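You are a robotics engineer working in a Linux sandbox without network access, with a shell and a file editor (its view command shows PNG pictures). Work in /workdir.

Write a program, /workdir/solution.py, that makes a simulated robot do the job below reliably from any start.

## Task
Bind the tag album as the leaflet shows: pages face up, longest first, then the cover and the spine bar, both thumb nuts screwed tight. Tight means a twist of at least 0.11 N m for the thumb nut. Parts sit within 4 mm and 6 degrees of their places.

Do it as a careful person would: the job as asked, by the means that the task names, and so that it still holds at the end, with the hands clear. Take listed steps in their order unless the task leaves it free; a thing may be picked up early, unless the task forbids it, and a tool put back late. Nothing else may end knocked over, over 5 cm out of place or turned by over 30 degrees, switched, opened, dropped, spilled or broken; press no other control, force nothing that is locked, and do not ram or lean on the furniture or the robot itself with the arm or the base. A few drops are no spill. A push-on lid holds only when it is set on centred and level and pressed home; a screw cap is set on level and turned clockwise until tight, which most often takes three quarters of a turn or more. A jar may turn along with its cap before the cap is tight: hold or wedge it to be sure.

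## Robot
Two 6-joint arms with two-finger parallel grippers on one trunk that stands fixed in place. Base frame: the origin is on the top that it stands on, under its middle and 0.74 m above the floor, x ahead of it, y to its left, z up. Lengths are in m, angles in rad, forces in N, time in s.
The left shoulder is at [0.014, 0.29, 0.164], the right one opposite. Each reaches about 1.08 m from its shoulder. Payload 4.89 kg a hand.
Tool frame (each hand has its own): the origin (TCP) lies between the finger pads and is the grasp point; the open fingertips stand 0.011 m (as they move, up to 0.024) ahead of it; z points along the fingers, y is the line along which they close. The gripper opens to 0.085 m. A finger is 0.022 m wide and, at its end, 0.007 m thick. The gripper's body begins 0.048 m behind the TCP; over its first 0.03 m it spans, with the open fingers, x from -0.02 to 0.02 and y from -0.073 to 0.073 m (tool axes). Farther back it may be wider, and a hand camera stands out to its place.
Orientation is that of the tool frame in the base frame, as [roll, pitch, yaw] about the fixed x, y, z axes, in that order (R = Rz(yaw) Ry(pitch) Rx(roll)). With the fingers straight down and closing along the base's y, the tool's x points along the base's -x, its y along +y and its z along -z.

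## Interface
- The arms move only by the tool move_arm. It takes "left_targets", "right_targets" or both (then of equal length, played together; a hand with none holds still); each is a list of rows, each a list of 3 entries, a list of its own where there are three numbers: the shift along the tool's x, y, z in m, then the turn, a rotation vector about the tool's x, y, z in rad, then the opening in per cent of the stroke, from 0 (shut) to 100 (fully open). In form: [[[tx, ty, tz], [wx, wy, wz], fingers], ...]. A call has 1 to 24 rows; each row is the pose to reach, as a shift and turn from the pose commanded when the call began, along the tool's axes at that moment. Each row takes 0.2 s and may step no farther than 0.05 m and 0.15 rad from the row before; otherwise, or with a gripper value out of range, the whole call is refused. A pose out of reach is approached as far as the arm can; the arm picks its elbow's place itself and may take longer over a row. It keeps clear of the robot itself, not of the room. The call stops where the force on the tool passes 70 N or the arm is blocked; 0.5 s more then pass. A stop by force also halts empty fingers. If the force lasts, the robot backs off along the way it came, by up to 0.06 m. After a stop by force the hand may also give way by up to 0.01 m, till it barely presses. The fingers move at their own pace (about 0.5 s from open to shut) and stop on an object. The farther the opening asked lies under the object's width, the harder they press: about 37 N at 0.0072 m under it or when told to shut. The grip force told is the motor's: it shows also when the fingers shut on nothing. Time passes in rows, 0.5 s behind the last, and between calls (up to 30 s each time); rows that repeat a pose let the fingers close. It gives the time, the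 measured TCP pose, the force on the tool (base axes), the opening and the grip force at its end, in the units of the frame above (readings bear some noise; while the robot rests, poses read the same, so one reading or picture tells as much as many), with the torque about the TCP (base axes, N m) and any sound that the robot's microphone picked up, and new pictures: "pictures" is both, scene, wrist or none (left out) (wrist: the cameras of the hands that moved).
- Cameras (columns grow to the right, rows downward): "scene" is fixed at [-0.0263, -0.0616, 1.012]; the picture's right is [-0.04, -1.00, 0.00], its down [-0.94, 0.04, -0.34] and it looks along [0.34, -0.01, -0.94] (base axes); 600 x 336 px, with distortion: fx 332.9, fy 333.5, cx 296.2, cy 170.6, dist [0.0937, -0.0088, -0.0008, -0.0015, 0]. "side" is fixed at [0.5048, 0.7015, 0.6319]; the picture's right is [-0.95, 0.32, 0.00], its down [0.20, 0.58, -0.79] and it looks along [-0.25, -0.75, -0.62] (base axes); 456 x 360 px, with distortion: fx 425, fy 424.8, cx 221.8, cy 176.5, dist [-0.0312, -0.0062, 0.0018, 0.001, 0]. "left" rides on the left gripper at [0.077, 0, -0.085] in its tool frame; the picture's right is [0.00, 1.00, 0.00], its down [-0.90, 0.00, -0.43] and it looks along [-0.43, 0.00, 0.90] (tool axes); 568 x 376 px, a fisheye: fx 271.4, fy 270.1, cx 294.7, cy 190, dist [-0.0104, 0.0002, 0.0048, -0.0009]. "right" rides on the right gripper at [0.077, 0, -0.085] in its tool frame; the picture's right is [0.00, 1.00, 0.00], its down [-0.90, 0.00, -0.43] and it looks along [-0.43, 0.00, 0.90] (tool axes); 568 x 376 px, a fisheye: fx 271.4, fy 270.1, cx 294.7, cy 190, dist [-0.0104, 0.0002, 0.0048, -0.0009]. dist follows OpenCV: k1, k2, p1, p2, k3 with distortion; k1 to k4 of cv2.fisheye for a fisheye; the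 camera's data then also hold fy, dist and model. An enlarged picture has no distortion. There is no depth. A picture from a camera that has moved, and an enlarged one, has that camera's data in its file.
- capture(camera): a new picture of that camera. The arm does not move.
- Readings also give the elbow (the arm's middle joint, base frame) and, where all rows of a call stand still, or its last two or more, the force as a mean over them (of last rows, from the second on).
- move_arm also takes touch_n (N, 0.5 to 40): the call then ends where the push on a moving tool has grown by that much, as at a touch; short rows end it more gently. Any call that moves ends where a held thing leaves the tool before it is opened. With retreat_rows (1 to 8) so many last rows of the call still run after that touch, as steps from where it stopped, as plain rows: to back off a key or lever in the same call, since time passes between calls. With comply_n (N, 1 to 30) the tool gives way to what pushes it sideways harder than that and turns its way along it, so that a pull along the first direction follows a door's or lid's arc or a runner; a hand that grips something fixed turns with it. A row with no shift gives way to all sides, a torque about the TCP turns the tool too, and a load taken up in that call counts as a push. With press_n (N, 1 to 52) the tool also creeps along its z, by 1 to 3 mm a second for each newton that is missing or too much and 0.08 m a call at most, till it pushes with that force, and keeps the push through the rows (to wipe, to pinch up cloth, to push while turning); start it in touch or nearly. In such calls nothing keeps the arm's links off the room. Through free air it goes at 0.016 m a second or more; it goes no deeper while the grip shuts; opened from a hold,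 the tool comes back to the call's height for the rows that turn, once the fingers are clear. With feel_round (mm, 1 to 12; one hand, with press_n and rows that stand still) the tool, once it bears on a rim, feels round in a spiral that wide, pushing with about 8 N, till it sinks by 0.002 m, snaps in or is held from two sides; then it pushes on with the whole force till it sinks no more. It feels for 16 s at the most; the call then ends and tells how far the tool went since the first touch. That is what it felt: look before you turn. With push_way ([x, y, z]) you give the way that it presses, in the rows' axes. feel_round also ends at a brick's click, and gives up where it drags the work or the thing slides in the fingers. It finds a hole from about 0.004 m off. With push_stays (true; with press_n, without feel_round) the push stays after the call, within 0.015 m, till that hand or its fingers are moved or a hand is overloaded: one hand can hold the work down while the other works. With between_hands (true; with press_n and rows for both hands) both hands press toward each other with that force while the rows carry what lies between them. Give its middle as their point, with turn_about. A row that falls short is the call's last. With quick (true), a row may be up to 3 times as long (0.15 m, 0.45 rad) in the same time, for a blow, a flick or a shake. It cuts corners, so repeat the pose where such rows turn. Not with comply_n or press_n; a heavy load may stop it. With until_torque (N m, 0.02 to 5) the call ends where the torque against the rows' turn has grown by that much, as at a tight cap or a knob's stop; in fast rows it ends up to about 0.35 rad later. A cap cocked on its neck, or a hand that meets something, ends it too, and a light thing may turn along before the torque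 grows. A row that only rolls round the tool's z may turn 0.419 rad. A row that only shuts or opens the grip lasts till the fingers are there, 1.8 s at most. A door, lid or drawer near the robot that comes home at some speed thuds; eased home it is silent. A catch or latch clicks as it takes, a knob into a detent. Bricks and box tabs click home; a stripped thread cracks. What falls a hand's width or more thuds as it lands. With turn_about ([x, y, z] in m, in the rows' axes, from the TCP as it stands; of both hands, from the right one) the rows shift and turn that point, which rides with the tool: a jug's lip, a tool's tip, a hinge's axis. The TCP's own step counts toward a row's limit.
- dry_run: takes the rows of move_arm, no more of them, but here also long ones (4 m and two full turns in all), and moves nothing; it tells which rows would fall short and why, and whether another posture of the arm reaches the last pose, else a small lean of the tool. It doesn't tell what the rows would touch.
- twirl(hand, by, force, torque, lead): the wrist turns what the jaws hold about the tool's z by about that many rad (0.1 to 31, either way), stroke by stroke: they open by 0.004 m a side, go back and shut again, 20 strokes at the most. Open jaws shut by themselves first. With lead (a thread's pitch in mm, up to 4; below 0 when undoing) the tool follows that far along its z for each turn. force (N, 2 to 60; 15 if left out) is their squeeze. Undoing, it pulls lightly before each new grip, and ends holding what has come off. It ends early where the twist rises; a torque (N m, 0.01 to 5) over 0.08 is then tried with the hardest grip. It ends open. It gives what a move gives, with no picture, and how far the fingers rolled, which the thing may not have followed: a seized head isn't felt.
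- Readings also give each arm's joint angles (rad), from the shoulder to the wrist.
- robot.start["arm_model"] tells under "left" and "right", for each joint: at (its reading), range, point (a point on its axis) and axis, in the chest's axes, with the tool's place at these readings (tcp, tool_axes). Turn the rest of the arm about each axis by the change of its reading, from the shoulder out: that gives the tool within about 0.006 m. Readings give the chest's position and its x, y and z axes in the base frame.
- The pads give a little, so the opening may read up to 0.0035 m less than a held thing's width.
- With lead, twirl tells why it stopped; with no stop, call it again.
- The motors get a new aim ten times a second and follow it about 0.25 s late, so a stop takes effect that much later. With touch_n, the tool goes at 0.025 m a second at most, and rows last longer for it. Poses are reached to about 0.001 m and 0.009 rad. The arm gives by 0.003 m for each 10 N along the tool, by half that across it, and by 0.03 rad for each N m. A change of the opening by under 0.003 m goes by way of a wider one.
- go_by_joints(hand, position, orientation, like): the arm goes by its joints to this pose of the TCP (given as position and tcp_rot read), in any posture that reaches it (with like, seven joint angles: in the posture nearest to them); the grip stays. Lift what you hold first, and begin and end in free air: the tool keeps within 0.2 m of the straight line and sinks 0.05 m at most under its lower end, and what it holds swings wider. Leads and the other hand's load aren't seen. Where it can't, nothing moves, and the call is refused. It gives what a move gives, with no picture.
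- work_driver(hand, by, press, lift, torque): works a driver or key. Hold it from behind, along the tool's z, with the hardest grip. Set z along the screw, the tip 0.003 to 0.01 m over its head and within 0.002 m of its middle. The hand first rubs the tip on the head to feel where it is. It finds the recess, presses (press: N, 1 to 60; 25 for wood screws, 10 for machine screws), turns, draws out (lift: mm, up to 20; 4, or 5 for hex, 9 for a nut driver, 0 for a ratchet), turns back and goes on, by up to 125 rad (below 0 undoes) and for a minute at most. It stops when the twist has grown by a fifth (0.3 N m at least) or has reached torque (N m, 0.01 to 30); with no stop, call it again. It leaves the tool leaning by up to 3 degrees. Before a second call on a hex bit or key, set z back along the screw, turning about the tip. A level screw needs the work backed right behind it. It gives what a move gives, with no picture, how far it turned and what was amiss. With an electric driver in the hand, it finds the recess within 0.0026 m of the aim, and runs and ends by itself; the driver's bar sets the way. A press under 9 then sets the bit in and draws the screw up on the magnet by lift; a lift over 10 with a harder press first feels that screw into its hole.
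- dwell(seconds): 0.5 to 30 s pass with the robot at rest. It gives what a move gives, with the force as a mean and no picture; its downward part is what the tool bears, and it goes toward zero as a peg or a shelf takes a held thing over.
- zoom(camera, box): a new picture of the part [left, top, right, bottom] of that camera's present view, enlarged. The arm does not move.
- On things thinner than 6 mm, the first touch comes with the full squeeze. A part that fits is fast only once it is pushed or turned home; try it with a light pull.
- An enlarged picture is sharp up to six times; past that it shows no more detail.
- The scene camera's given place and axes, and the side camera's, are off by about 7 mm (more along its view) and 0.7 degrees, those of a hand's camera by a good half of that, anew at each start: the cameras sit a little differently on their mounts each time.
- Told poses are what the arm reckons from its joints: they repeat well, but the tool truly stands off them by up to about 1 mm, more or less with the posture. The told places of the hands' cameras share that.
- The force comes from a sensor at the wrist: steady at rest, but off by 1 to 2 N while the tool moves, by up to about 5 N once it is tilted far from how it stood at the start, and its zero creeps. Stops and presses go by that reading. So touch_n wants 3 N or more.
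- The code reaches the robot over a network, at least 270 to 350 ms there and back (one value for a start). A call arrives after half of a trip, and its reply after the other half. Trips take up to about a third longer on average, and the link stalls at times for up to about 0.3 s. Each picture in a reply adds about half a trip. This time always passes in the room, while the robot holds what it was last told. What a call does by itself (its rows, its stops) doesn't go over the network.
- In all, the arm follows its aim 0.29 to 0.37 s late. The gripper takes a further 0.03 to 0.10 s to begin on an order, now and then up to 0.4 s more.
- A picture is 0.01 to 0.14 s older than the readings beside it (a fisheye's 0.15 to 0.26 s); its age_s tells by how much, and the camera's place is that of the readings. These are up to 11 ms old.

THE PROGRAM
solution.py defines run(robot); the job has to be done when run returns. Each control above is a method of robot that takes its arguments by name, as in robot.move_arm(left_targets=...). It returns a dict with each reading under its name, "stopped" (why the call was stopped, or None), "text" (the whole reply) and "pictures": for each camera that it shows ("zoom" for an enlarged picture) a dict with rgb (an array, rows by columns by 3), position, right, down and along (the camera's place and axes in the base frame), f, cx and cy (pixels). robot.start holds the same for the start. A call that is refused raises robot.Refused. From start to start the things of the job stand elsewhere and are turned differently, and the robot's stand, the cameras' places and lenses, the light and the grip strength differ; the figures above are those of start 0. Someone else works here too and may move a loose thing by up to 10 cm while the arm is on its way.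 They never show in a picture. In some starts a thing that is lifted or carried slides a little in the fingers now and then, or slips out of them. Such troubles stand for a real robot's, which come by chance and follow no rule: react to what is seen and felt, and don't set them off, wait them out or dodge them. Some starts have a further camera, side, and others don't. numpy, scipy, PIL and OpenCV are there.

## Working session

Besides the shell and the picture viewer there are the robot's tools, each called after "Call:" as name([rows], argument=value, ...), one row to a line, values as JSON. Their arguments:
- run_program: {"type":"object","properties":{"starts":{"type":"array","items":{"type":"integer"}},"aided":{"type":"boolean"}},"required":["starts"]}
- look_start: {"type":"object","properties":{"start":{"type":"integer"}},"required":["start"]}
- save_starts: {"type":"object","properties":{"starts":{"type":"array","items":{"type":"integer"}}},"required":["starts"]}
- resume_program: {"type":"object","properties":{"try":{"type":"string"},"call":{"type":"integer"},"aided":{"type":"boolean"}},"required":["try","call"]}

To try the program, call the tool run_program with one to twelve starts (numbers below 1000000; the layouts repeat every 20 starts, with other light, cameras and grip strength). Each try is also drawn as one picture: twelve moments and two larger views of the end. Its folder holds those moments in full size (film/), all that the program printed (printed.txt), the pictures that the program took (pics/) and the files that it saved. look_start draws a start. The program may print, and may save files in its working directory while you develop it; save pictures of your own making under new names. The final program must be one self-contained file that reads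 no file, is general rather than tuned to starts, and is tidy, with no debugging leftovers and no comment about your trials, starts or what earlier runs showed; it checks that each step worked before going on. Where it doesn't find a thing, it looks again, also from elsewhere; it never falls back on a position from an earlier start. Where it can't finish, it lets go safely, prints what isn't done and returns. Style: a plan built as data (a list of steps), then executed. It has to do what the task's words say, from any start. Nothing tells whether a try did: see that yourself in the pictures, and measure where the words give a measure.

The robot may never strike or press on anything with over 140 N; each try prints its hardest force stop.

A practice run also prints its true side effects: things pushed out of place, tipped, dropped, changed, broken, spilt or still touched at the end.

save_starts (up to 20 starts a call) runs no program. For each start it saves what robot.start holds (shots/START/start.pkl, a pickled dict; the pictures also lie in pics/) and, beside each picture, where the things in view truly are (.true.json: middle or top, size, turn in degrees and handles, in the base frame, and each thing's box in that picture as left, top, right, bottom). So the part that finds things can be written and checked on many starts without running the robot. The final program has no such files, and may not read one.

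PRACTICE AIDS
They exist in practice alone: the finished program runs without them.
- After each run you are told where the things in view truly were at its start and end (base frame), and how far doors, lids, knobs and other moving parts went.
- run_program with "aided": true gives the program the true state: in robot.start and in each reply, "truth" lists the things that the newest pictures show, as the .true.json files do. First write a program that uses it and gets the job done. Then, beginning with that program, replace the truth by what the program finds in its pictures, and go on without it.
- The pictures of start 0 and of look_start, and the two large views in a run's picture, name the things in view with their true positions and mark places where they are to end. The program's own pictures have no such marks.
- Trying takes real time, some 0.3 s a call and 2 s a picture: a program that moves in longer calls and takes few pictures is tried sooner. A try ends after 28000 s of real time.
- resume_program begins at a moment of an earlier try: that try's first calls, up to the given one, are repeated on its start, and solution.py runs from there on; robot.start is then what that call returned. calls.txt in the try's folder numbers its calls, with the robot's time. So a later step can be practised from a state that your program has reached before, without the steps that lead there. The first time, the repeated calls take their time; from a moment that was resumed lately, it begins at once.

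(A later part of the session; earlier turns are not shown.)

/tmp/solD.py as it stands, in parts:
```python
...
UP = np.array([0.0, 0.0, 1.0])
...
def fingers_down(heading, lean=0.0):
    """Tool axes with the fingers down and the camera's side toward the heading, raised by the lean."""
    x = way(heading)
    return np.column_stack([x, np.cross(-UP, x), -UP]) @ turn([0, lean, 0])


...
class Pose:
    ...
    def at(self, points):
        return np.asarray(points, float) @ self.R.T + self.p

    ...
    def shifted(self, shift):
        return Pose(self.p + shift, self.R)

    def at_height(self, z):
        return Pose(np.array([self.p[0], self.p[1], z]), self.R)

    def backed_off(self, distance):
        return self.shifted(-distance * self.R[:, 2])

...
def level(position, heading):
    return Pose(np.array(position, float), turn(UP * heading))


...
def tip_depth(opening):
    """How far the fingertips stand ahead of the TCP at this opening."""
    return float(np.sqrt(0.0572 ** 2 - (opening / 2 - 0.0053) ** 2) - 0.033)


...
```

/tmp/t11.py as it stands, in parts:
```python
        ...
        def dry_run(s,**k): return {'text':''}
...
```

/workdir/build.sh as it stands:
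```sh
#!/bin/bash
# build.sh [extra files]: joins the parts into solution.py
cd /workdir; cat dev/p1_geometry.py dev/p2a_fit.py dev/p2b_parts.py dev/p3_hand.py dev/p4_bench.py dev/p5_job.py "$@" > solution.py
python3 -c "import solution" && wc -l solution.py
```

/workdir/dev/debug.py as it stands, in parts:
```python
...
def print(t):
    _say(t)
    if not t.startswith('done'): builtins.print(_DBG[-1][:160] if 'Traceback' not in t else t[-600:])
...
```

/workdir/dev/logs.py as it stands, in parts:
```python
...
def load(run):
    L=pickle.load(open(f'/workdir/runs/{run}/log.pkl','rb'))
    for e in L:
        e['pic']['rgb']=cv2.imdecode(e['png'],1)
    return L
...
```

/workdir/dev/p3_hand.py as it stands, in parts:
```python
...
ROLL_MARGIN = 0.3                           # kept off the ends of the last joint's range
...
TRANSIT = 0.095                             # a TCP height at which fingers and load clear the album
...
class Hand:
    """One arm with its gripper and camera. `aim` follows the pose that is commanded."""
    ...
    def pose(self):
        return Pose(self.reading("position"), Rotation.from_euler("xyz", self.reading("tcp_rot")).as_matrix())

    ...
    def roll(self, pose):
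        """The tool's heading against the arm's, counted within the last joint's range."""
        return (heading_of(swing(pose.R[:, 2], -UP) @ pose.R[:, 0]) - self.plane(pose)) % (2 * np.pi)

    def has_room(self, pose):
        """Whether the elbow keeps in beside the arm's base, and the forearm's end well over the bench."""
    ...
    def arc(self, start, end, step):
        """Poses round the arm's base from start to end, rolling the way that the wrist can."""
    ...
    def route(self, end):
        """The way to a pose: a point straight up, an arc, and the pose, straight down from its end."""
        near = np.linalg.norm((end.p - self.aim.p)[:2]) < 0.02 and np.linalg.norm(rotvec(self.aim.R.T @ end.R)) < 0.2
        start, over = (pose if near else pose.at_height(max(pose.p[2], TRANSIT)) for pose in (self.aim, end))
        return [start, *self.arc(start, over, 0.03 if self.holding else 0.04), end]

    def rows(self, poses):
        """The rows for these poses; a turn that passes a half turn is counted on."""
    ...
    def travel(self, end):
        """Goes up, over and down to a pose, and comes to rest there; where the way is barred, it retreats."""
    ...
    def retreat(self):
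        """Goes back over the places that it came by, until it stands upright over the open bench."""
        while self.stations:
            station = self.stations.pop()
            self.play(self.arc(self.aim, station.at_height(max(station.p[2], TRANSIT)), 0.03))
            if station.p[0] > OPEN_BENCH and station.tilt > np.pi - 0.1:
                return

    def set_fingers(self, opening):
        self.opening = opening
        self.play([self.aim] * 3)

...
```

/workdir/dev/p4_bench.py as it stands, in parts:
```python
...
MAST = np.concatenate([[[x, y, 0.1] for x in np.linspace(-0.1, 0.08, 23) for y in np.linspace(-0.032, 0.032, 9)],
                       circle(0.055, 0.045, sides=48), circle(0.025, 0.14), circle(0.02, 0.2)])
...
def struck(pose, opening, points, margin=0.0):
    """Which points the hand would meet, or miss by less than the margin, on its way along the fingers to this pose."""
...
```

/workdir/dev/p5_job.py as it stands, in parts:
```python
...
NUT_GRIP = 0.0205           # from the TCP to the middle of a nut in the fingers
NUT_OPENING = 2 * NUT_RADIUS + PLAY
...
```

Call:
resume_program(try="042_start15200", call=323)

```text
start 15200: the program ran to its end; ended at 793 s after 345 calls; force stops 0; side effects: none; picture: runs/048_start15200/film.png
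truly, at the start (base frame, m): album page middle [0.205, -0.17, 0.019], turned -90.0 degrees; album page middle [0.305, 0.26, 0.019], turned -90.0 degrees; album page middle [0.405, -0.17, 0.019], turned -90.0 degrees; album page middle [0.205, 0.26, 0.019], turned -90.0 degrees; album page middle [0.305, -0.17, 0.019], turned -90.0 degrees; album page middle [0.405, 0.26, 0.019], turned -90.0 degrees; album cover middle [0.39, 0.045, 0.019], turned -90.0 degrees; spine bar middle [0.195, 0.095, 0.019], turned 0.0 degrees; thumb nut middle [0.057, 0.08, 0.007], turned 95.0 degrees; thumb nut middle [0.221, -0.05, 0.015], turned 7.0 degrees; tag album leaflet middle [0.57, 0.045, 0.133], turned -90.0 degrees; orange paper pad middle [0.585, -0.47, 0.013], turned -89.0 degrees; green paper pad middle [0.585, -0.3, 0.008], turned -90.0 degrees; tag album board middle [0.305, 0.045, 0.009], turned -90.0 degrees; album back middle [0.275, 0.045, 0.031], turned -90.0 degrees; white paper pad middle [0.585, 0.39, 0.015], turned -91.0 degrees
truly, at the end (base frame, m): album page middle [0.276, 0.05, 0.016], turned -90.0 degrees; album page middle [0.275, 0.055, 0.02], turned -90.0 degrees; album page middle [0.276, 0.061, 0.024], turned -90.0 degrees; album page middle [0.276, 0.066, 0.028], turned -90.0 degrees; album page middle [0.276, 0.07, 0.032], turned -90.0 degrees; album page middle [0.277, 0.076, 0.036], turned -89.0 degrees; album cover middle [0.276, 0.08, 0.04], turned -89.0 degrees; spine bar middle [0.275, 0.118, 0.044], turned -89.0 degrees; thumb nut middle [0.12, 0.143, 0.007], turned 100.0 degrees; thumb nut middle [0.294, 0.118, 0.053], turned 4.0 degrees; album back middle [0.275, 0.045, 0.031], turned -90.0 degrees; tag album board middle [0.305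, 0.045, 0.009], turned -90.0 degrees; tag album leaflet middle [0.57, 0.045, 0.133], turned -90.0 degrees
right -0.43 0:m- 15:m- 30:m- 45:m- 60:r- 75:r- 90:r- 105:- 120:- 135:m- 150:m- 165:m- 180:m- 195:m- 210:m- 225:m- 240:m- 255:m- 270:m- 285:m- 300:m- 315:m- 330:m- 345:m- 
right 0 0:m- 15:m- 30:m- 45:m- 60:mr- 75:mr- 90:mr- 105:m- 120:m- 135:m- 150:m- 165:m- 180:m- 195:m- 210:m- 225:m- 240:m- 255:m- 270:m- 285:m- 300:m- 315:m- 330:m- 345:m- 
right 0.35 0:m- 15:m- 30:m- 45:m- 60:m- 75:mr- 90:m- 105:m- 120:m- 135:m- 150:m- 165:m- 180:m- 195:m- 210:m- 225:m- 240:m- 255:m- 270:m- 285:m- 300:m- 315:m- 330:m- 345:m- 
right 0.7 0:m- 15:m- 30:m- 45:m- 60:m- 75:mr- 90:m- 105:m- 120:m- 135:m- 150:m- 165:m- 180:m- 195:m- 210:m- 225:m- 240:- 255:- 270:- 285:- 300:- 315:- 330:m- 345:m- 
right 0.85 0:m- 15:m- 30:m- 45:m- 60:m- 75:mr- 90:m- 105:m- 120:m- 135:m- 150:m- 165:m- 180:m- 195:m- 210:m- 225:- 240:- 255:- 270:- 285:- 300:- 315:- 330:m- 345:m- 
right 1.0 0:m- 15:m- 30:m- 45:me- 60:me- 75:mer- 90:me- 105:me- 120:m- 135:m- 150:m- 165:m- 180:m- 195:m- 210:m- 225:- 240:- 255:- 270:- 285:- 300:- 315:- 330:- 345:- 
right 1.15 0:- 15:m- 30:me- 45:me- 60:me- 75:mer- 90:me- 105:m- 120:m- 135:m- 150:m- 165:m- 180:m- 195:m- 210:m- 225:- 240:- 255:- 270:- 285:- 300:- 315:- 330:- 345:- 
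left -0.43 0:me- 15:me- 30:me- 45:me- 60:- 75:e- 90:e- 105:e- 120:e- 135:me- 150:me- 165:me- 180:me- 195:me- 210:me- 225:me- 240:m- 255:m- 270:mr- 285:mer- 300:mer- 315:mer- 330:me- 345:me- 
left 0 0:me- 15:me- 30:me- 45:me- 60:me- 75:me- 90:me- 105:me- 120:me- 135:me- 150:me- 165:me- 180:me- 195:me- 210:me- 225:me- 240:me- 255:me- 270:me- 285:mer- 300:mer- 315:me- 330:me- 345:me- 
left 0.35 0:me- 15:me- 30:me- 45:me- 60:me- 75:me- 90:me- 105:me- 120:me- 135:me- 150:me- 165:me- 180:me- 195:me- 210:me- 225:me- 240:me- 255:me- 270:me- 285:me- 300:mer- 315:me- 330:me- 345:me- 
left 0.7 0:m- 15:m- 30:m- 45:m- 60:m- 75:m- 90:m- 105:m- 120:m- 135:m- 150:m- 165:m- 180:me- 195:me- 210:m- 225:m- 240:- 255:- 270:e- 285:e- 300:e- 315:- 330:m- 345:m- 
left 0.85 0:m- 15:m- 30:m- 45:m- 60:m- 75:m- 90:m- 105:m- 120:m- 135:m- 150:m- 165:m- 180:m- 195:m- 210:m- 225:- 240:- 255:- 270:- 285:r- 300:- 315:- 330:m- 345:m- 
left 1.0 0:m- 15:m- 30:m- 45:m- 60:m- 75:m- 90:m- 105:m- 120:m- 135:m- 150:m- 165:m- 180:m- 195:m- 210:m- 225:- 240:- 255:- 270:er- 285:er- 300:e- 315:- 330:- 345:- 
left 1.15 0:- 15:m- 30:m- 45:m- 60:m- 75:m- 90:m- 105:m- 120:m- 135:m- 150:m- 165:m- 180:m- 195:m- 210:m- 225:- 240:- 255:- 270:e- 285:e- 300:e- 315:e- 330:- 345:-
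```

```bash
cd /workdir && cp keep/solution_046.py solution.py
```

```text
(no output)
```

```bash
cd /workdir && python3 - <<'EOF'
import pickle,re,collections
T=pickle.load(open('runs/048_start15200/texts.pkl','rb'))
for key in [('right',0.7,16),('right',0.85,14),('right',1.0,12),('right',1.0,14),('left',0.7,16),('left',0.85,14),('left',0.7,12),('left',1.0,15),('left',-0.43,4),('left',0,12)]:
    t,n=T[key]; print(key,n,t[:700].replace('\n',' '),'\n')
for k,(t,n) in T.items():
    if 'another posture' in t and 'no other' not in t.lower(): pass
c=collections.Counter(re.sub(r'[-\d.]+','#',t.split('.')[-2])[-150:] for t,n in T.values())
for a,b in c.most_common(12): print(b,a)
EOF
```

```text
('right', 0.7, 16) 15 right hand would fall short: row 11, 12, 13, 14, 15 (row 11: the arm would meet the other arm; short by 0.018 m and 0.175 rad; no clear posture reaches the last pose from here; it does with the tool turned by [0.105, 0.175, -0.175] rad about the base axes) 

('right', 0.85, 14) 14 right hand would fall short: row 14 (row 14: the arm would meet the robot's body; short by 0.029 m and 0.0 rad; no clear posture reaches the last pose from here) 

('right', 1.0, 12) 13 right hand would fall short: row 12, 13 (row 12: the arm would meet the robot's body; short by 0.028 m and 0.0 rad; no clear posture reaches the last pose from here) 

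('right', 1.0, 14) 15 right hand would fall short: row 15 (row 15: the arm would meet the robot's body; short by 0.025 m and 0.0 rad; no clear posture reaches the last pose from here) 

('left', 0.7, 16) 15 left hand would fall short: row 11, 12, 13, 14, 15 (row 11: the arm would meet the robot's body; short by 0.008 m and 0.07 rad; no clear posture reaches the last pose from here; it does with the tool turned by [-0.209, -0.349, 0.332] rad about the base axes) 

('left', 0.85, 14) 14 left hand would fall short: row 14 (row 14: the arm would meet the robot's body; short by 0.042 m and 0.0 rad; no clear posture reaches the last pose from here) 

('left', 0.7, 12) 12 left hand would fall short: row 9, 10, 11, 12 (row 9: the arm would meet the robot's body; short by 0.025 m and 0.175 rad; no clear posture reaches the last pose from here) 

('left', 1.0, 15) 15 left hand would fall short: row 12, 13, 14, 15 (row 12: the arm would meet the robot's body; short by 0.015 m and 0.157 rad; no clear posture reaches the last pose from here) 

('left', -0.43, 4) 13 left hand would fall short: row 12, 13 (row 12: the arm would meet the robot's body; short by 0.015 m and 0.0 rad; no clear posture reaches the last pose from here) 

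('left', 0, 12) 15 left hand would fall short: row 9, 10, 11, 12, 13, 14, 15 (row 9: the arm would meet the robot's body; short by 0.009 m and 0.052 rad; no clear posture reaches the last pose from here) 

256 # m and #
80 #, #
```

```bash
cd /workdir && python3 - <<'EOF'
import pickle,re,collections
T=pickle.load(open('runs/048_start15200/texts.pkl','rb'))
for h in ('right','left'):
  for lean in (0.35,0.7,0.85,1.0,1.15):
    for k in range(12,18):
        t,n=T[h,lean,k]; print(h,lean,k*15,n,re.sub(r'.*fall short: ','',t.replace('\n',' ')).replace('no clear posture reaches the last pose from here','NP').replace('the arm would meet','')[:170])
EOF
```

```text
right 0.35 180 17 row 15, 16, 17 (row 15:  the robot's body; short by 0.008 m and 0.052 rad; NP)
right 0.35 195 19 row 18, 19 (row 18:  the robot's body; short by 0.01 m and 0.0 rad; NP)
right 0.35 210 12 row 12 (row 12:  the robot's body; short by 0.042 m and 0.0 rad; NP)
right 0.35 225 13 row 13 (row 13:  the robot's body; short by 0.037 m and 0.0 rad; NP)
right 0.35 240 14 row 14 (row 14:  the robot's body; short by 0.015 m and 0.0 rad; NP)
right 0.35 255 15 row 15 (row 15:  the robot's body; short by 0.025 m and 0.0 rad; NP; it does with the tool turned by [-0.122, -0.471, 0.175] rad about the base axes)
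right 0.7 180 12 row 11, 12 (row 11:  the robot's body; short by 0.023 m and 0.0 rad; NP)
right 0.7 195 13 row 12, 13 (row 12:  the robot's body; short by 0.013 m and 0.0 rad; NP)
right 0.7 210 13 row 13 (row 13:  the robot's body; short by 0.036 m and 0.0 rad; NP)
right 0.7 225 14 row 12, 13, 14 (row 12:  the other arm; short by 0.007 m and 0.07 rad; NP)
right 0.7 240 15 row 11, 12, 13, 14, 15 (row 11:  the other arm; short by 0.018 m and 0.175 rad; NP; it does with the tool turned by [0.105, 0.175, -0.175] rad about the base axes)
right 0.7 255 16 row 10, 11, 12, 13, 14, 15, 16 (row 10:  the other arm; short by 0.008 m and 0.07 rad; NP; it does with the tool turned by [0.105, 0.384, -0.332] rad about the base axes)
right 0.85 180 12 row 11, 12 (row 11:  the robot's body; short by 0.023 m and 0.0 rad; NP)
right 0.85 195 13 row 12, 13 (row 12:  the robot's body; short by 0.013 m and 0.0 rad; NP)
right 0.85 210 14 row 14 (row 14:  the robot's body; short by 0.029 m and 0.0 rad; NP)
right 0.85 225 15 row 13, 14, 15 (row 13:  the other arm; short by 0.017 m and 0.175 rad; NP)
right 0.85 240 16 row 11, 12, 13, 14, 15, 16 (row 11:  the other arm; short by 0.007 m and 0.07 rad; NP; it does with the tool turned by [-0.192, 0.401, -0.279] rad about the base axes)
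right 0.85 255 17 row 11, 12, 13, 14, 15, 16, 17 (row 11:  the other arm; short by 0.021 m and 0.209 rad; NP; it does with the tool turned by [0.087, 0.332, -0.401] rad about the base axes
right 1.0 180 13 row 12, 13 (row 12:  the robot's body; short by 0.028 m and 0.0 rad; NP)
right 1.0 195 14 row 13, 14 (row 13:  the robot's body; short by 0.016 m and 0.0 rad; NP)
right 1.0 210 15 row 15 (row 15:  the robot's body; short by 0.025 m and 0.0 rad; NP)
right 1.0 225 15 row 13, 14, 15 (row 13:  the other arm; short by 0.018 m and 0.192 rad; NP; it does with the tool turned by [-0.052, 0.209, -0.157] rad about the base axes)
right 1.0 240 16 row 11, 12, 13, 14, 15, 16 (row 11:  the other arm; short by 0.016 m and 0.157 rad; NP; it does with the tool turned by [-0.227, 0.367, -0.314] rad about the base axes)
right 1.0 255 17 row 10, 11, 12, 13, 14, 15, 16, 17 (row 10:  the other arm; short by 0.01 m and 0.105 rad; NP)
right 1.15 180 13 row 12, 13 (row 12:  the robot's body; short by 0.032 m and 0.0 rad; NP)
right 1.15 195 14 row 13, 14 (row 13:  the robot's body; short by 0.016 m and 0.0 rad; NP)
right 1.15 210 15 row 15 (row 15:  the robot's body; short by 0.021 m and 0.0 rad; NP)
right 1.15 225 16 row 13, 14, 15, 16 (row 13:  the other arm; short by 0.017 m and 0.175 rad; NP; it does with the tool turned by [-0.07, 0.192, -0.175] rad about the base axes)
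right 1.15 240 17 row 12, 13, 14, 15, 16, 17 (row 12:  the other arm; short by 0.018 m and 0.175 rad; NP; it does with the tool turned by [-0.244, 0.314, -0.332] rad about the base axes)
right 1.15 255 18 row 11, 12, 13, 14, 15, 16, 17, 18 (row 11:  the other arm; short by 0.017 m and 0.175 rad; NP; it does with the tool turned by [0.052, 0.209, -0.471] rad about the base 
left 0.35 180 17 row 11, 12, 13, 14, 15, 16, 17 (row 11:  the robot's body; short by 0.005 m and 0.035 rad; NP)
left 0.35 195 19 row 13, 14, 15, 16, 17, 18, 19 (row 13:  the robot's body; short by 0.009 m and 0.052 rad; NP)
left 0.35 210 12 row 8, 9, 10, 11, 12 (row 8:  the robot's body; short by 0.009 m and 0.07 rad; NP)
left 0.35 225 13 row 9, 10, 11, 12, 13 (row 9:  the robot's body; short by 0.005 m and 0.052 rad; NP)
left 0.35 240 14 row 14 (row 14:  the robot's body; short by 0.035 m and 0.0 rad; NP)
left 0.35 255 15 row 10, 11, 12, 13, 14, 15 (row 10:  the robot's body; short by 0.017 m and 0.175 rad; another posture of the arm reaches the last pose)
left 0.7 180 12 row 9, 10, 11, 12 (row 9:  the robot's body; short by 0.025 m and 0.175 rad; NP)
left 0.7 195 13 row 10, 11, 12, 13 (row 10:  the robot's body; short by 0.014 m and 0.122 rad; NP)
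left 0.7 210 13 row 12, 13 (row 12:  the robot's body; short by 0.005 m and 0.0 rad; NP)
left 0.7 225 14 row 12, 13, 14 (row 12:  the robot's body; short by 0.011 m and 0.105 rad; NP)
left 0.7 240 15 row 11, 12, 13, 14, 15 (row 11:  the robot's body; short by 0.008 m and 0.07 rad; NP; it does with the tool turned by [-0.209, -0.349, 0.332] rad about the base axes)
left 0.7 255 16 row 11, 12, 13, 14, 15, 16 (row 11:  the robot's body; short by 0.01 m and 0.105 rad; another posture of the arm reaches the last pose)
left 0.85 180 12 row 9, 10, 11, 12 (row 9:  the robot's body; short by 0.012 m and 0.087 rad; NP)
left 0.85 195 13 row 12, 13 (row 12:  the robot's body; short by 0.019 m and 0.0 rad; NP)
left 0.85 210 14 row 14 (row 14:  the robot's body; short by 0.042 m and 0.0 rad; NP)
left 0.85 225 15 row 12, 13, 14, 15 (row 12:  the robot's body; short by 0.005 m and 0.052 rad; NP)
left 0.85 240 16 row 11, 12, 13, 14, 15, 16 (row 11:  the robot's body; short by 0.01 m and 0.105 rad; NP; it does with the tool turned by [0.087, 0.157, -0.192] rad about the base axes)
left 0.85 255 17 row 11, 12, 13, 14, 15, 16, 17 (row 11:  the robot's body; short by 0.018 m and 0.175 rad; NP; it does with the tool turned by [0.209, 0.07, -0.14] rad about the base axe
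left 1.0 180 13 row 10, 11, 12, 13 (row 10:  the robot's body; short by 0.003 m and 0.017 rad; NP)
left 1.0 195 14 row 13, 14 (row 13:  the robot's body; short by 0.025 m and 0.0 rad; NP)
left 1.0 210 15 row 15 (row 15:  the robot's body; short by 0.039 m and 0.0 rad; NP)
left 1.0 225 15 row 12, 13, 14, 15 (row 12:  the robot's body; short by 0.015 m and 0.157 rad; NP)
left 1.0 240 16 row 10, 11, 12, 13, 14, 15, 16 (row 10:  the robot's body; short by 0.009 m and 0.087 rad; NP; it does with the tool turned by [0.07, 0.122, -0.227] rad about the base ax
left 1.0 255 17 row 10, 11, 12, 13, 14, 15, 16, 17 (row 10:  the robot's body; short by 0.02 m and 0.192 rad; NP; it does with the tool turned by [-0.07, -0.279, 0.436] rad about the bas
left 1.15 180 13 row 11, 12, 13 (row 11:  the robot's body; short by 0.013 m and 0.122 rad; NP)
left 1.15 195 14 row 13, 14 (row 13:  the robot's body; short by 0.03 m and 0.0 rad; NP)
left 1.15 210 15 row 15 (row 15:  the robot's body; short by 0.034 m and 0.0 rad; NP)
left 1.15 225 16 row 13, 14, 15, 16 (row 13:  the robot's body; short by 0.02 m and 0.227 rad; NP)
left 1.15 240 17 row 10, 11, 12, 13, 14, 15, 16, 17 (row 10:  the robot's body; short by 0.005 m and 0.052 rad; NP; it does with the tool turned by [0.192, -0.035, -0.175] rad about the b
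left 1.15 255 18 row 10, 11, 12, 13, 14, 15, 16, 17, 18 (row 10:  the robot's body; short by 0.019 m and 0.192 rad; NP; it does with the tool turned by [0.401, 0.052, -0.332] rad about th
```

```bash
cd /workdir && cat > /tmp/x_probe3.py <<'EOF'


def run(robot):
    import re, pickle
    class F: start = {'arm_model': {'right': {'point': [[0.014, -0.29, 0]]}, 'left': {'point': [[0.014, 0.29, 0]]}}}
    r = dict(robot.start); r.update(robot.dwell(seconds=0.5))
    R = Hand(F, 'right', r); R.robot = robot
    L = Hand(F, 'left', r); L.robot = robot
    album = Pose(np.array([0.275, 0.063, 0.095]), fingers_down(np.pi / 2))
    nut = Pose(np.array([0.11, 0.085, 0.095]), fingers_down(np.pi))
    R.stations = [album, album, nut, nut, R.aim.at_height(TRANSIT)]
    R.retreat()
    R.set_fingers(NUT_OPENING)
    texts = {}
    def probe(h, tag):
        for xy in [(-0.028, 0.071), (0.0, 0.075), (0.03, 0.065), (-0.02, 0.115), (0.02, 0.11), (0.0, 0.15), (0.04, 0.16), (0.08, 0.17)]:
            spot = np.r_[xy, 0.007]; line = ''
            for lean in (0.35, 0.7):
              line += f' | {lean}: '
              for k in range(10, 18):
                axes = fingers_down(k * np.pi / 12, lean)
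                g = Pose(spot, axes) @ level([0, 0, -NUT_GRIP], 0)
                low = g.at([[x, 0, tip_depth(0.018)] for x in (-0.011, 0.011)])[:, 2].min()
                g = g.shifted(max(0.0015 - low, 0) * UP)
                flags = ('m' if struck(g, NUT_OPENING, MAST).any() else '') + ('' if h.has_room(g) else 'e') + ('' if ROLL_MARGIN < h.roll(g) < 2 * np.pi - ROLL_MARGIN else 'r')
                path = h.route(g.backed_off(0.04)) + [g]
                samples = [path[0], *path[-3:0:-(len(path) // 20 + 1)][::-1], *path[-2:]]
                t = robot.dry_run(**{f'{h.name}_targets': h.rows(samples)})['text']
                texts[tag, xy, lean, k] = t, len(samples)
                line += f"{k*15}{flags}{('a' if 'other arm' in t else 'b' if 'body' in t else '-') if 'fall short' in t else '=OK'} "
            print(tag, xy, line)
    probe(R, 'park')
    for tag, p in (('P1', [0.29, -0.02, 0.68]), ('P3', [0.17, -0.06, 0.68])):
        try:
            L.travel(Pose(np.array(p), fingers_down(np.pi)))
        except Trouble as t:
            print(t)
        print(tag, L.pose.p.round(3), r['left_joint angles'], r['left_elbow'])
        probe(R, tag)
    pickle.dump(texts, open('texts.pkl', 'wb'))
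EOF
./build.sh /tmp/x_probe3.py
```

```text
1723 solution.py
```

Call:
resume_program(try="042_start15200", call=323)

```text
start 15200: the program ran to its end; ended at 811 s after 394 calls; force stops 0; side effects: none; picture: runs/049_start15200/film.png
truly, at the start (base frame, m): album page middle [0.205, -0.17, 0.019], turned -90.0 degrees; album page middle [0.305, 0.26, 0.019], turned -90.0 degrees; album page middle [0.405, -0.17, 0.019], turned -90.0 degrees; album page middle [0.205, 0.26, 0.019], turned -90.0 degrees; album page middle [0.305, -0.17, 0.019], turned -90.0 degrees; album page middle [0.405, 0.26, 0.019], turned -90.0 degrees; album cover middle [0.39, 0.045, 0.019], turned -90.0 degrees; spine bar middle [0.195, 0.095, 0.019], turned 0.0 degrees; thumb nut middle [0.057, 0.08, 0.007], turned 95.0 degrees; thumb nut middle [0.221, -0.05, 0.015], turned 7.0 degrees; tag album leaflet middle [0.57, 0.045, 0.133], turned -90.0 degrees; orange paper pad middle [0.585, -0.47, 0.013], turned -89.0 degrees; green paper pad middle [0.585, -0.3, 0.008], turned -90.0 degrees; tag album board middle [0.305, 0.045, 0.009], turned -90.0 degrees; album back middle [0.275, 0.045, 0.031], turned -90.0 degrees; white paper pad middle [0.585, 0.39, 0.015], turned -91.0 degrees
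truly, at the end (base frame, m): album page middle [0.276, 0.05, 0.016], turned -90.0 degrees; album page middle [0.275, 0.055, 0.02], turned -90.0 degrees; album page middle [0.276, 0.061, 0.024], turned -90.0 degrees; album page middle [0.276, 0.066, 0.028], turned -90.0 degrees; album page middle [0.276, 0.07, 0.032], turned -90.0 degrees; album page middle [0.277, 0.076, 0.036], turned -89.0 degrees; album cover middle [0.276, 0.08, 0.04], turned -89.0 degrees; spine bar middle [0.275, 0.118, 0.044], turned -89.0 degrees; thumb nut middle [0.12, 0.143, 0.007], turned 100.0 degrees; thumb nut middle [0.294, 0.118, 0.053], turned 4.0 degrees; album back middle [0.275, 0.045, 0.031], turned -90.0 degrees; tag album board middle [0.305, 0.045, 0.009], turned -90.0 degrees; tag album leaflet middle [0.57, 0.045, 0.133], turned -90.0 degrees
 0.7: 150=OK 165=OK 180=OK 195=OK 210=OK 225a 240a 255a 
the left hand did not get to [ 0.29 -0.02  0.68]: out of reach
P1 [0.451 0.201 0.549] [0.206, -0.019, 0.0, 1.049, 1.028, 1.567, 0.202] [0.0502, 0.4149, 0.589]
P1 (-0.028, 0.071)  | 0.35: 150mb 165mb 180mb 195mb 210mb 225mb 240mb 255mb  | 0.7: 150mb 165mb 180mb 195mb 210mb 225ma 240a 255a 
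P1 (0.0, 0.075)  | 0.35: 150mb 165mb 180mb 195mb 210mb 225m=OK 240m=OK 255m=OK  | 0.7: 150mb 165mb 180mb 195mb 210m=OK 225=OK 240a 255a 
P1 (0.03, 0.065)  | 0.35: 150mb 165mb 180mb 195mb 210m=OK 225m=OK 240m=OK 255m=OK  | 0.7: 150mb 165mb 180mb 195m=OK 210m=OK 225=OK 240a 255a 
P1 (-0.02, 0.115)  | 0.35: 150m=OK 165m=OK 180=OK 195=OK 210a 225a 240a 255a  | 0.7: 150mb 165m=OK 180=OK 195=OK 210a 225a 240a 255a 
P1 (0.02, 0.11)  | 0.35: 150m=OK 165m=OK 180=OK 195=OK 210=OK 225=OK 240a 255a  | 0.7: 150m=OK 165m=OK 180=OK 195=OK 210=OK 225a 240a 255a 
P1 (0.0, 0.15)  | 0.35: 150=OK 165=OK 180a 195a 210a 225a 240a 255a  | 0.7: 150m=OK 165=OK 180=OK 195a 210a 225a 240a 255a 
P1 (0.04, 0.16)  | 0.35: 150=OK 165=OK 180a 195a 210a 225a 240a 255a  | 0.7: 150=OK 165=OK 180=OK 195a 210a 225a 240a 255a 
P1 (0.08, 0.17)  | 0.35: 150=OK 165=OK 180=OK 195a 210a 225a 240a 255a  | 0.7: 150=OK 165=OK 180=OK 195=OK 210=OK 225a 240a 255a 
the left hand did not get to [ 0.17 -0.06  0.68]: out of reach
P3 [0.452 0.2   0.549] [0.208, -0.017, 0.0, 1.045, 1.028, 1.567, 0.204] [0.0519, 0.4151, 0.5889]
P3 (-0.028, 0.071)  | 0.35: 150mb 165mb 180mb 195mb 210mb 225mb 240mb 255mb  | 0.7: 150mb 165mb 180mb 195mb 210mb 225ma 240a 255a 
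P3 (0.0, 0.075)  | 0.35: 150mb 165mb 180mb 195mb 210mb 225m=OK 240m=OK 255m=OK  | 0.7: 150mb 165mb 180mb 195mb 210m=OK 225=OK 240a 255a 
P3 (0.03, 0.065)  | 0.35: 150mb 165mb 180mb 195mb 210m=OK 225m=OK 240m=OK 255m=OK  | 0.7: 150mb 165mb 180mb 195m=OK 210m=OK 225=OK 240a 255a 
P3 (-0.02, 0.115)  | 0.35: 150m=OK 165m=OK 180=OK 195=OK 210a 225a 240a 255a  | 0.7: 150mb 165m=OK 180=OK 195=OK 210a 225a 240a 255a 
P3 (0.02, 0.11)  | 0.35: 150m=OK 165m=OK 180=OK 195=OK 210=OK 225=OK 240a 255a  | 0.7: 150m=OK 165m=OK 180=OK 195=OK 210=OK 225a 240a 255a 
P3 (0.0, 0.15)  | 0.35: 150=OK 165=OK 180a 195a 210a 225a 240a 255a  | 0.7: 150m=OK 165=OK 180=OK 195a 210a 225a 240a 255a 
P3 (0.04, 0.16)  | 0.35: 150=OK 165=OK 180a 195a 210a 225a 240a 255a  | 0.7: 150=OK 165=OK 180=OK 195a 210a 225a 240a 255a 
P3 (0.08, 0.17)  | 0.35: 150=OK 165=OK 180=OK 195a 210a 225a 240a 255a  | 0.7: 150=OK 165=OK 180=OK 195=OK 210=OK 225a 240a 255a
```

```bash
cd /workdir && cp keep/solution_046.py solution.py
```

```text
(no output)
```

```bash
cd /workdir && cat > /tmp/x_probe3.py <<'EOF'


def run(robot):
    import re, pickle
    class F: start = {'arm_model': {'right': {'point': [[0.014, -0.29, 0]]}, 'left': {'point': [[0.014, 0.29, 0]]}}}
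    r = dict(robot.start); r.update(robot.dwell(seconds=0.5))
    R = Hand(F, 'right', r); R.robot = robot
    L = Hand(F, 'left', r); L.robot = robot
    album = Pose(np.array([0.275, 0.063, 0.095]), fingers_down(np.pi / 2))
    nut = Pose(np.array([0.11, 0.085, 0.095]), fingers_down(np.pi))
    R.stations = [album, album, nut, nut, R.aim.at_height(TRANSIT)]
    R.retreat()
    R.set_fingers(NUT_OPENING)
    def probe(h, tag):
        for xy in [(-0.028, 0.071), (-0.04, 0.09), (-0.01, 0.068)]:
            spot = np.r_[xy, 0.007]; line = ''
            for lean in (0.35, 0.7):
              line += f' | {lean}: '
              for k in range(13, 19):
                axes = fingers_down(k * np.pi / 12, lean)
                g = Pose(spot, axes) @ level([0, 0, -NUT_GRIP], 0)
                low = g.at([[x, 0, tip_depth(0.018)] for x in (-0.011, 0.011)])[:, 2].min()
                g = g.shifted(max(0.0015 - low, 0) * UP)
                flags = ('m' if struck(g, NUT_OPENING, MAST).any() else '') + ('' if h.has_room(g) else 'e') + ('' if ROLL_MARGIN < h.roll(g) < 2 * np.pi - ROLL_MARGIN else 'r')
                path = h.route(g.backed_off(0.04)) + [g]
                samples = [path[0], *path[-3:0:-(len(path) // 20 + 1)][::-1], *path[-2:]]
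                t = robot.dry_run(**{f'{h.name}_targets': h.rows(samples)})['text']
                line += f"{k*15}{flags}{('a' if 'other arm' in t else 'b' if 'body' in t else '-') if 'fall short' in t else '=OK'} "
            print(tag, xy, line)
    probe(R, 'park')
    for tag, p in (('Q1', [0.43, 0.10, 0.55]), ('Q2', [0.39, 0.02, 0.55]), ('Q3', [0.33, -0.04, 0.56]), ('Q4', [0.26, -0.09, 0.56])):
        end = Pose(np.array(p), fingers_down(np.pi))
        print(tag, robot.dry_run(left_targets=L.rows(L.arc(L.aim, end, 0.04)))['text'][:200])
        try:
            L.travel(end)
        except Trouble as t:
            print(t); continue
        print(tag, L.pose.p.round(3), r['left_joint angles'], r['left_elbow'])
        probe(R, tag)
EOF
./build.sh /tmp/x_probe3.py
```

```text
1722 solution.py
```

Call:
resume_program(try="042_start15200", call=323)

```text
start 15200: the program ran to its end; ended at 736 s after 194 calls; force stops 0; side effects: none; picture: runs/050_start15200/film.png
truly, at the start (base frame, m): album page middle [0.205, -0.17, 0.019], turned -90.0 degrees; album page middle [0.305, 0.26, 0.019], turned -90.0 degrees; album page middle [0.405, -0.17, 0.019], turned -90.0 degrees; album page middle [0.205, 0.26, 0.019], turned -90.0 degrees; album page middle [0.305, -0.17, 0.019], turned -90.0 degrees; album page middle [0.405, 0.26, 0.019], turned -90.0 degrees; album cover middle [0.39, 0.045, 0.019], turned -90.0 degrees; spine bar middle [0.195, 0.095, 0.019], turned 0.0 degrees; thumb nut middle [0.057, 0.08, 0.007], turned 95.0 degrees; thumb nut middle [0.221, -0.05, 0.015], turned 7.0 degrees; tag album leaflet middle [0.57, 0.045, 0.133], turned -90.0 degrees; orange paper pad middle [0.585, -0.47, 0.013], turned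 -89.0 degrees; green paper pad middle [0.585, -0.3, 0.008], turned -90.0 degrees; tag album board middle [0.305, 0.045, 0.009], turned -90.0 degrees; album back middle [0.275, 0.045, 0.031], turned -90.0 degrees; white paper pad middle [0.585, 0.39, 0.015], turned -91.0 degrees
truly, at the end (base frame, m): album page middle [0.276, 0.05, 0.016], turned -90.0 degrees; album page middle [0.275, 0.055, 0.02], turned -90.0 degrees; album page middle [0.276, 0.061, 0.024], turned -90.0 degrees; album page middle [0.276, 0.066, 0.028], turned -90.0 degrees; album page middle [0.276, 0.07, 0.032], turned -90.0 degrees; album page middle [0.277, 0.076, 0.036], turned -89.0 degrees; album cover middle [0.276, 0.08, 0.04], turned -89.0 degrees; spine bar middle [0.275, 0.118, 0.044], turned -89.0 degrees; thumb nut middle [0.12, 0.143, 0.007], turned 100.0 degrees; thumb nut middle [0.294, 0.118, 0.053], turned 4.0 degrees; album back middle [0.275, 0.045, 0.031], turned -90.0 degrees; tag album board middle [0.305, 0.045, 0.009], turned -90.0 degrees; tag album leaflet middle [0.57, 0.045, 0.133], turned -90.0 degrees
park (-0.028, 0.071)  | 0.35: 195mb 210mb 225mb 240mb 255mb 270mb  | 0.7: 195mb 210mb 225ma 240a 255a 270a 
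park (-0.04, 0.09)  | 0.35: 195m=OK 210m=OK 225b 240=OK 255a 270ma  | 0.7: 195m=OK 210=OK 225a 240a 255a 270a 
park (-0.01, 0.068)  | 0.35: 195mb 210mb 225mb 240m=OK 255mb 270mb  | 0.7: 195mb 210mb 225m=OK 240ma 255a 270a 
Q1 every row is in reach
Q1 [0.43 0.1  0.55] [0.438, 0.087, 0.0, 0.934, 1.018, 1.573, 0.435] [0.0908, 0.3978, 0.587]
Q1 (-0.028, 0.071)  | 0.35: 195mb 210mb 225mb 240mb 255mb 270mb  | 0.7: 195mb 210mb 225m=OK 240a 255a 270a 
Q1 (-0.04, 0.09)  | 0.35: 195m=OK 210m=OK 225b 240=OK 255=OK 270m=OK  | 0.7: 195m=OK 210=OK 225a 240a 255a 270a 
Q1 (-0.01, 0.068)  | 0.35: 195mb 210mb 225mb 240m=OK 255mb 270mb  | 0.7: 195mb 210mb 225m=OK 240ma 255a 270a 
Q2 every row is in reach
Q2 [0.391 0.02  0.55 ] [0.62, 0.166, 0.0, 0.843, 1.005, 1.573, 0.616] [0.1129, 0.3729, 0.583]
Q2 (-0.028, 0.071)  | 0.35: 195mb 210mb 225mb 240mb 255mb 270mb  | 0.7: 195mb 210mb 225m=OK 240a 255a 270a 
Q2 (-0.04, 0.09)  | 0.35: 195m=OK 210m=OK 225b 240=OK 255=OK 270m=OK  | 0.7: 195m=OK 210=OK 225=OK 240a 255a 270a 
Q2 (-0.01, 0.068)  | 0.35: 195mb 210mb 225mb 240m=OK 255mb 270mb  | 0.7: 195mb 210mb 225m=OK 240m=OK 255a 270a 
Q3 every row is in reach
Q3 [ 0.33 -0.04  0.56] [0.787, 0.225, 0.0, 0.737, 0.963, 1.573, 0.792] [0.1219, 0.348, 0.5781]
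Q3 (-0.028, 0.071)  | 0.35: 195mb 210mb 225mb 240mb 255mb 270mb  | 0.7: 195mb 210mb 225m=OK 240=OK 255a 270a 
Q3 (-0.04, 0.09)  | 0.35: 195m=OK 210m=OK 225b 240=OK 255=OK 270m=OK  | 0.7: 195m=OK 210=OK 225=OK 240a 255a 270a 
Q3 (-0.01, 0.068)  | 0.35: 195mb 210mb 225mb 240m=OK 255mb 270mb  | 0.7: 195mb 210mb 225m=OK 240m=OK 255a 270a 
Q4 every row is in reach
Q4 [ 0.26 -0.09  0.56] [0.951, 0.271, 0.0, 0.679, 0.948, 1.573, 0.956] [0.1199, 0.3239, 0.574]
Q4 (-0.028, 0.071)  | 0.35: 195mb 210mb 225mb 240mb 255mb 270mb  | 0.7: 195mb 210mb 225m=OK 240=OK 255a 270a 
Q4 (-0.04, 0.09)  | 0.35: 195m=OK 210m=OK 225b 240=OK 255=OK 270m=OK  | 0.7: 195m=OK 210=OK 225=OK 240=OK 255a 270a 
Q4 (-0.01, 0.068)  | 0.35: 195mb 210mb 225mb 240m=OK 255mb 270mb  | 0.7: 195mb 210mb 225m=OK 240m=OK 255a 270a
```

```bash
cd /workdir && cp keep/solution_046.py solution.py && cat runs/050_start15200/printed.txt | head -8
```

```text
park (-0.028, 0.071)  | 0.35: 195mb 210mb 225mb 240mb 255mb 270mb  | 0.7: 195mb 210mb 225ma 240a 255a 270a 
park (-0.04, 0.09)  | 0.35: 195m=OK 210m=OK 225b 240=OK 255a 270ma  | 0.7: 195m=OK 210=OK 225a 240a 255a 270a 
park (-0.01, 0.068)  | 0.35: 195mb 210mb 225mb 240m=OK 255mb 270mb  | 0.7: 195mb 210mb 225m=OK 240ma 255a 270a 
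Q1 every row is in reach
Q1 [0.43 0.1  0.55] [0.438, 0.087, 0.0, 0.934, 1.018, 1.573, 0.435] [0.0908, 0.3978, 0.587]
Q1 (-0.028, 0.071)  | 0.35: 195mb 210mb 225mb 240mb 255mb 270mb  | 0.7: 195mb 210mb 225m=OK 240a 255a 270a 
Q1 (-0.04, 0.09)  | 0.35: 195m=OK 210m=OK 225b 240=OK 255=OK 270m=OK  | 0.7: 195m=OK 210=OK 225a 240a 255a 270a 
Q1 (-0.01, 0.068)  | 0.35: 195mb 210mb 225mb 240m=OK 255mb 270mb  | 0.7: 195mb 210mb 225m=OK 240ma 255a 270a 
```

```bash
cd /workdir && sed -E "s/fromhex\('[0-9a-f]+'\)/fromhex('...')/" /tmp/x_load.py; echo ----; cat dev/x_save.py; echo ----; cat dev/ed.py; echo ---; cat dev/debug.py | head -90; ls runs/044_start15200
```

```text
_g = Bench.grip
def _grip(self, thing, grasp, *a):
    _say('try grip', _show(grasp), 'thing', _show(thing.pose), 'y.axis', round(float(grasp.R[:, 1] @ thing.pose.R[:, 2]), 2)); return _g(self, thing, grasp, *a)
Bench.grip = _grip
_S = pickle.loads(bytes.fromhex('...'))
_hi = Hand.__init__
def _init(self, robot, name, readings):
    class _Fake: start = {'arm_model': {name: {'point': [list(_S['hands'][name][3]) + [0]]}}}
    _hi(self, _Fake, name, readings); self.robot = robot
Hand.__init__ = _init
def _load(job):
    job.hand.call('dwell', seconds=0.5)
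    job.back = Pose(*_S['back']); job.far_limit = _S['far']; job.nuts = [Nut(level(p, 0)) for p in _S['nuts']]
    if job.hand.name != _S['hand']: job.hand, job.other = job.other, job.hand
    for h in (job.hand, job.other):
        p, R, h.back_height, _ = _S['hands'][h.name]; h.camera_error = Pose(p, R); h.aim = h.pose
    job.plates = [Plate(k, l, lip, c, Pose(p, R), Pose(hp, hR)) for k, l, lip, c, p, R, hp, hR in _S['plates']]
    job.stacked = 8
PLAN[:] = [('load', _load, ()), ('nut', Job.set_nut_on, (POSTS[0],))]
----

def _save(job):
    pickle.dump(dict(back=(job.back.p, job.back.R), far=job.far_limit, nuts=[n.pose.p for n in job.nuts], hand=job.hand.name,
                     hands={h.name: (h.camera_error.p, h.camera_error.R, h.back_height, h.base) for h in (job.hand, job.other)},
                     plates=[(p.kind, p.length, p.lip, p.colour, p.pose.p, p.pose.R, p.home.p, p.home.R) for p in job.plates]), open('state.pkl', 'wb'))
PLAN.insert(14, ('save', _save, ()))
_g = Bench.grip
def _grip(self, thing, grasp, *a):
    _say('try grip', _show(grasp), 'thing', _show(thing.pose), 'y.axis', round(float(grasp.R[:, 1] @ thing.pose.R[:, 2]), 2)); return _g(self, thing, grasp, *a)
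Bench.grip = _grip
----
def sub(path, start, end, new):
    s=open(path).read(); i=s.index(start); j=s.index(end,i)
    open(path,'w').write(s[:i]+new+s[j:])
def rep(path, old, new):
    s=open(path).read(); assert s.count(old)==1,(old,s.count(old)); open(path,'w').write(s.replace(old,new))
G='dev/p1_geometry.py'; F='dev/p2a_fit.py'; P='dev/p2b_parts.py'; H='dev/p3_hand.py'; J='dev/p5_job.py'; B='dev/p4_bench.py'; D='dev/debug.py'
---


# ======== development only ========
import pickle, traceback, time as _time
np.set_printoptions(precision=4, suppress=True, linewidth=200)
_LOG = []; _R = {}; _CAP = 2600
def _show(P):
    return 'None' if P is None else f"{(P.p*1000).round(1)} hd {np.degrees(P.heading):.1f} tilt {np.degrees(P.tilt):.1f}"
import builtins
_DBG = []
def _say(*a): _DBG.append(f"[{_R.get('L',{}).get('clock',0):.0f}s #{_R.get('n',0)}] " + ' '.join(map(str, a)))
def print(t):
    _say(t)
    if not t.startswith('done'): builtins.print(_DBG[-1][:160] if 'Traceback' not in t else t[-600:])
_call = Hand.call
def _c(self, control, **kw):
    _R['L'] = self.readings; _R['n'] = _R.get('n', 0) + 1
    if self.readings.get('clock', 0) > _CAP: raise RuntimeError('time cap')
    r = _call(self, control, **kw)
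    if f'{self.name}_torque' in r and control in ('move_arm', 'dwell'): _R.setdefault('tq', []).append((r[f'{self.name}_torque'][2], r[f'{self.name}_gripper_force']))
    if r.get('stopped'): _say('STOP', control, r['stopped'][:110].replace('the force on the tool changed by as much as was asked; the commanded pose now', 'TOUCH'), self.pose.p, 'w', self.width)
    for l in r['text'].split('\n'):
        if 'sound' in l or 'heard' in l or 'thud' in l: _say('SOUND', l[:150])
    return r
Hand.call = _c
_look = Hand.look
def _l(self, points, margin):
    v = _look(self, points, margin)
    import inspect
    tag = '/'.join(f.function for f in inspect.stack()[1:4][::-1])
    _LOG.append(dict(tag=f"{len(_LOG)} {tag}", hand=self.name, pic={k: x for k, x in v.data.items() if k != 'rgb'}, png=cv2.imencode('.png', v.rgb)[1], tool=(v.tool.p, v.tool.R),
                     truth=self.readings.get('truth'), width=self.width, err=(self.camera_error.p, self.camera_error.R)))
    return v
Hand.look = _l
def _truth(name, near):
    T = [t for t in (_R['L'].get('truth') or []) if t['name'] in name]
    if not T or near is None: return ''
    t = min(T, key=lambda t: np.linalg.norm(np.array(t['centre']) - near))
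    return f"err {((near - t['centre'])*1000).round(1)} true yaw {t['yaw']} tilt {t['tilt']}"
_bf = best_fit
def best_fit(*a, **k):
    _R['m'] = _bf(*a, **k); return _R['m']
_fp = find_plate
def find_plate(plate, view, guesses=()):
    P = _fp(plate, view, guesses)
    _say(f'pic{len(_LOG)-1}', plate, _show(P), f"sup {_R['m'].support:.2f}", _truth(('album page', 'album cover', 'spine bar'), P and P.at(plate.centre))); return P
_fn = fit_nut
def fit_nut(views, guesses, reach):
    P = _fn(views, guesses, reach)
    _say(f'pic{len(_LOG)-1} nut', _show(P), f"sup {_R['m'].support:.2f}", _truth(('thumb nut',), P and P.p)); return P
_ce = camera_error
def camera_error(*a):
    e, m = _ce(*a); _say('calib', len(a[0]), (e.p*1000).round(2), np.degrees(rotvec(e.R)).round(2), f'misfit {m*1000:.2f}'); return e, m
def _wrap(cls, name, after=None):
    f = getattr(cls, name)
    def g(self, *a, **k):
        r = f(self, *a, **k)
        _say(name, after(self, r) if after else ''); return r
    setattr(cls, name, g)
_wrap(Bench, 'view_album', lambda s, r: f"back {_show(s.back)} sup {_R['m'].support:.2f}")
_wrap(Bench, 'grip', lambda s, r: f"tcp {_show(s.hand.pose)} w {s.hand.width} F {s.hand.reading('gripper_force')} held {_show(s.held)}")
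_wrap(Bench, 'let_go', lambda s, r: f"tcp {_show(s.hand.pose)} held {_show(s.held)}")
_wrap(Bench, 'carry', lambda s, r: f"tcp {_show(s.hand.pose)}")
_wrap(Job, 'measure_back', lambda s, r: str([(str(p), p.colour is not None and p.colour.round(2).tolist()) for p in s.plates]) + f' far {s.far_limit:.3f}')
_wrap(Hand, 'wrench', lambda s, r: f'{r:.3f} readings {[t for t, f in _R.get("tq", [])[-16:]]} F {_R["tq"][-2][1]}')
_wrap(Bench, 'change_hands', lambda s, r: s.hand.name)
_wrap(Bench, 'note_nuts', lambda s, r: str([(n.pose.p*1000).round().tolist() for n in s.nuts]))
_wrap(Bench, 'stand_nut_up')
_wrap(Bench, 'put_plate_back')
_wrap(Job, 'feel_top', lambda s, r: r)
_wrap(Job, 'settle')
_wrap(Job, 'turn_over')
_wrap(Job, 'feel_for_hole')
_wrap(Job, 'check_post', lambda s, r: _show(r))
_wrap(Hand, 'twirl', lambda s, r: f"{r} rolled {s.readings.get('fingers rolled')} strokes {s.readings.get('strokes')} tcp {_show(s.pose)}")
_ch = Bench.choose
def _choose(self, options, *a, **k):
    n = [0]; f = Hand.reaches
    def g(h, *p): n[0] += 1; return f(h, *p)
    Hand.reaches = g
    try: r = _ch(self, options, *a, **k)
    finally: Hand.reaches = f
    _R['n'] += n[0]
    if n[0] != 1 or not r: _say('choose: tried', n[0], r and _show(r[-1]))
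    return r
Bench.choose = _choose
_run = run
def run(robot):
    try: _run(robot)
    except Exception: print(traceback.format_exc())
calls.txt
dbg.txt
film
film.png
log.pkl
pics
printed.txt
solution.py
state.pkl
```

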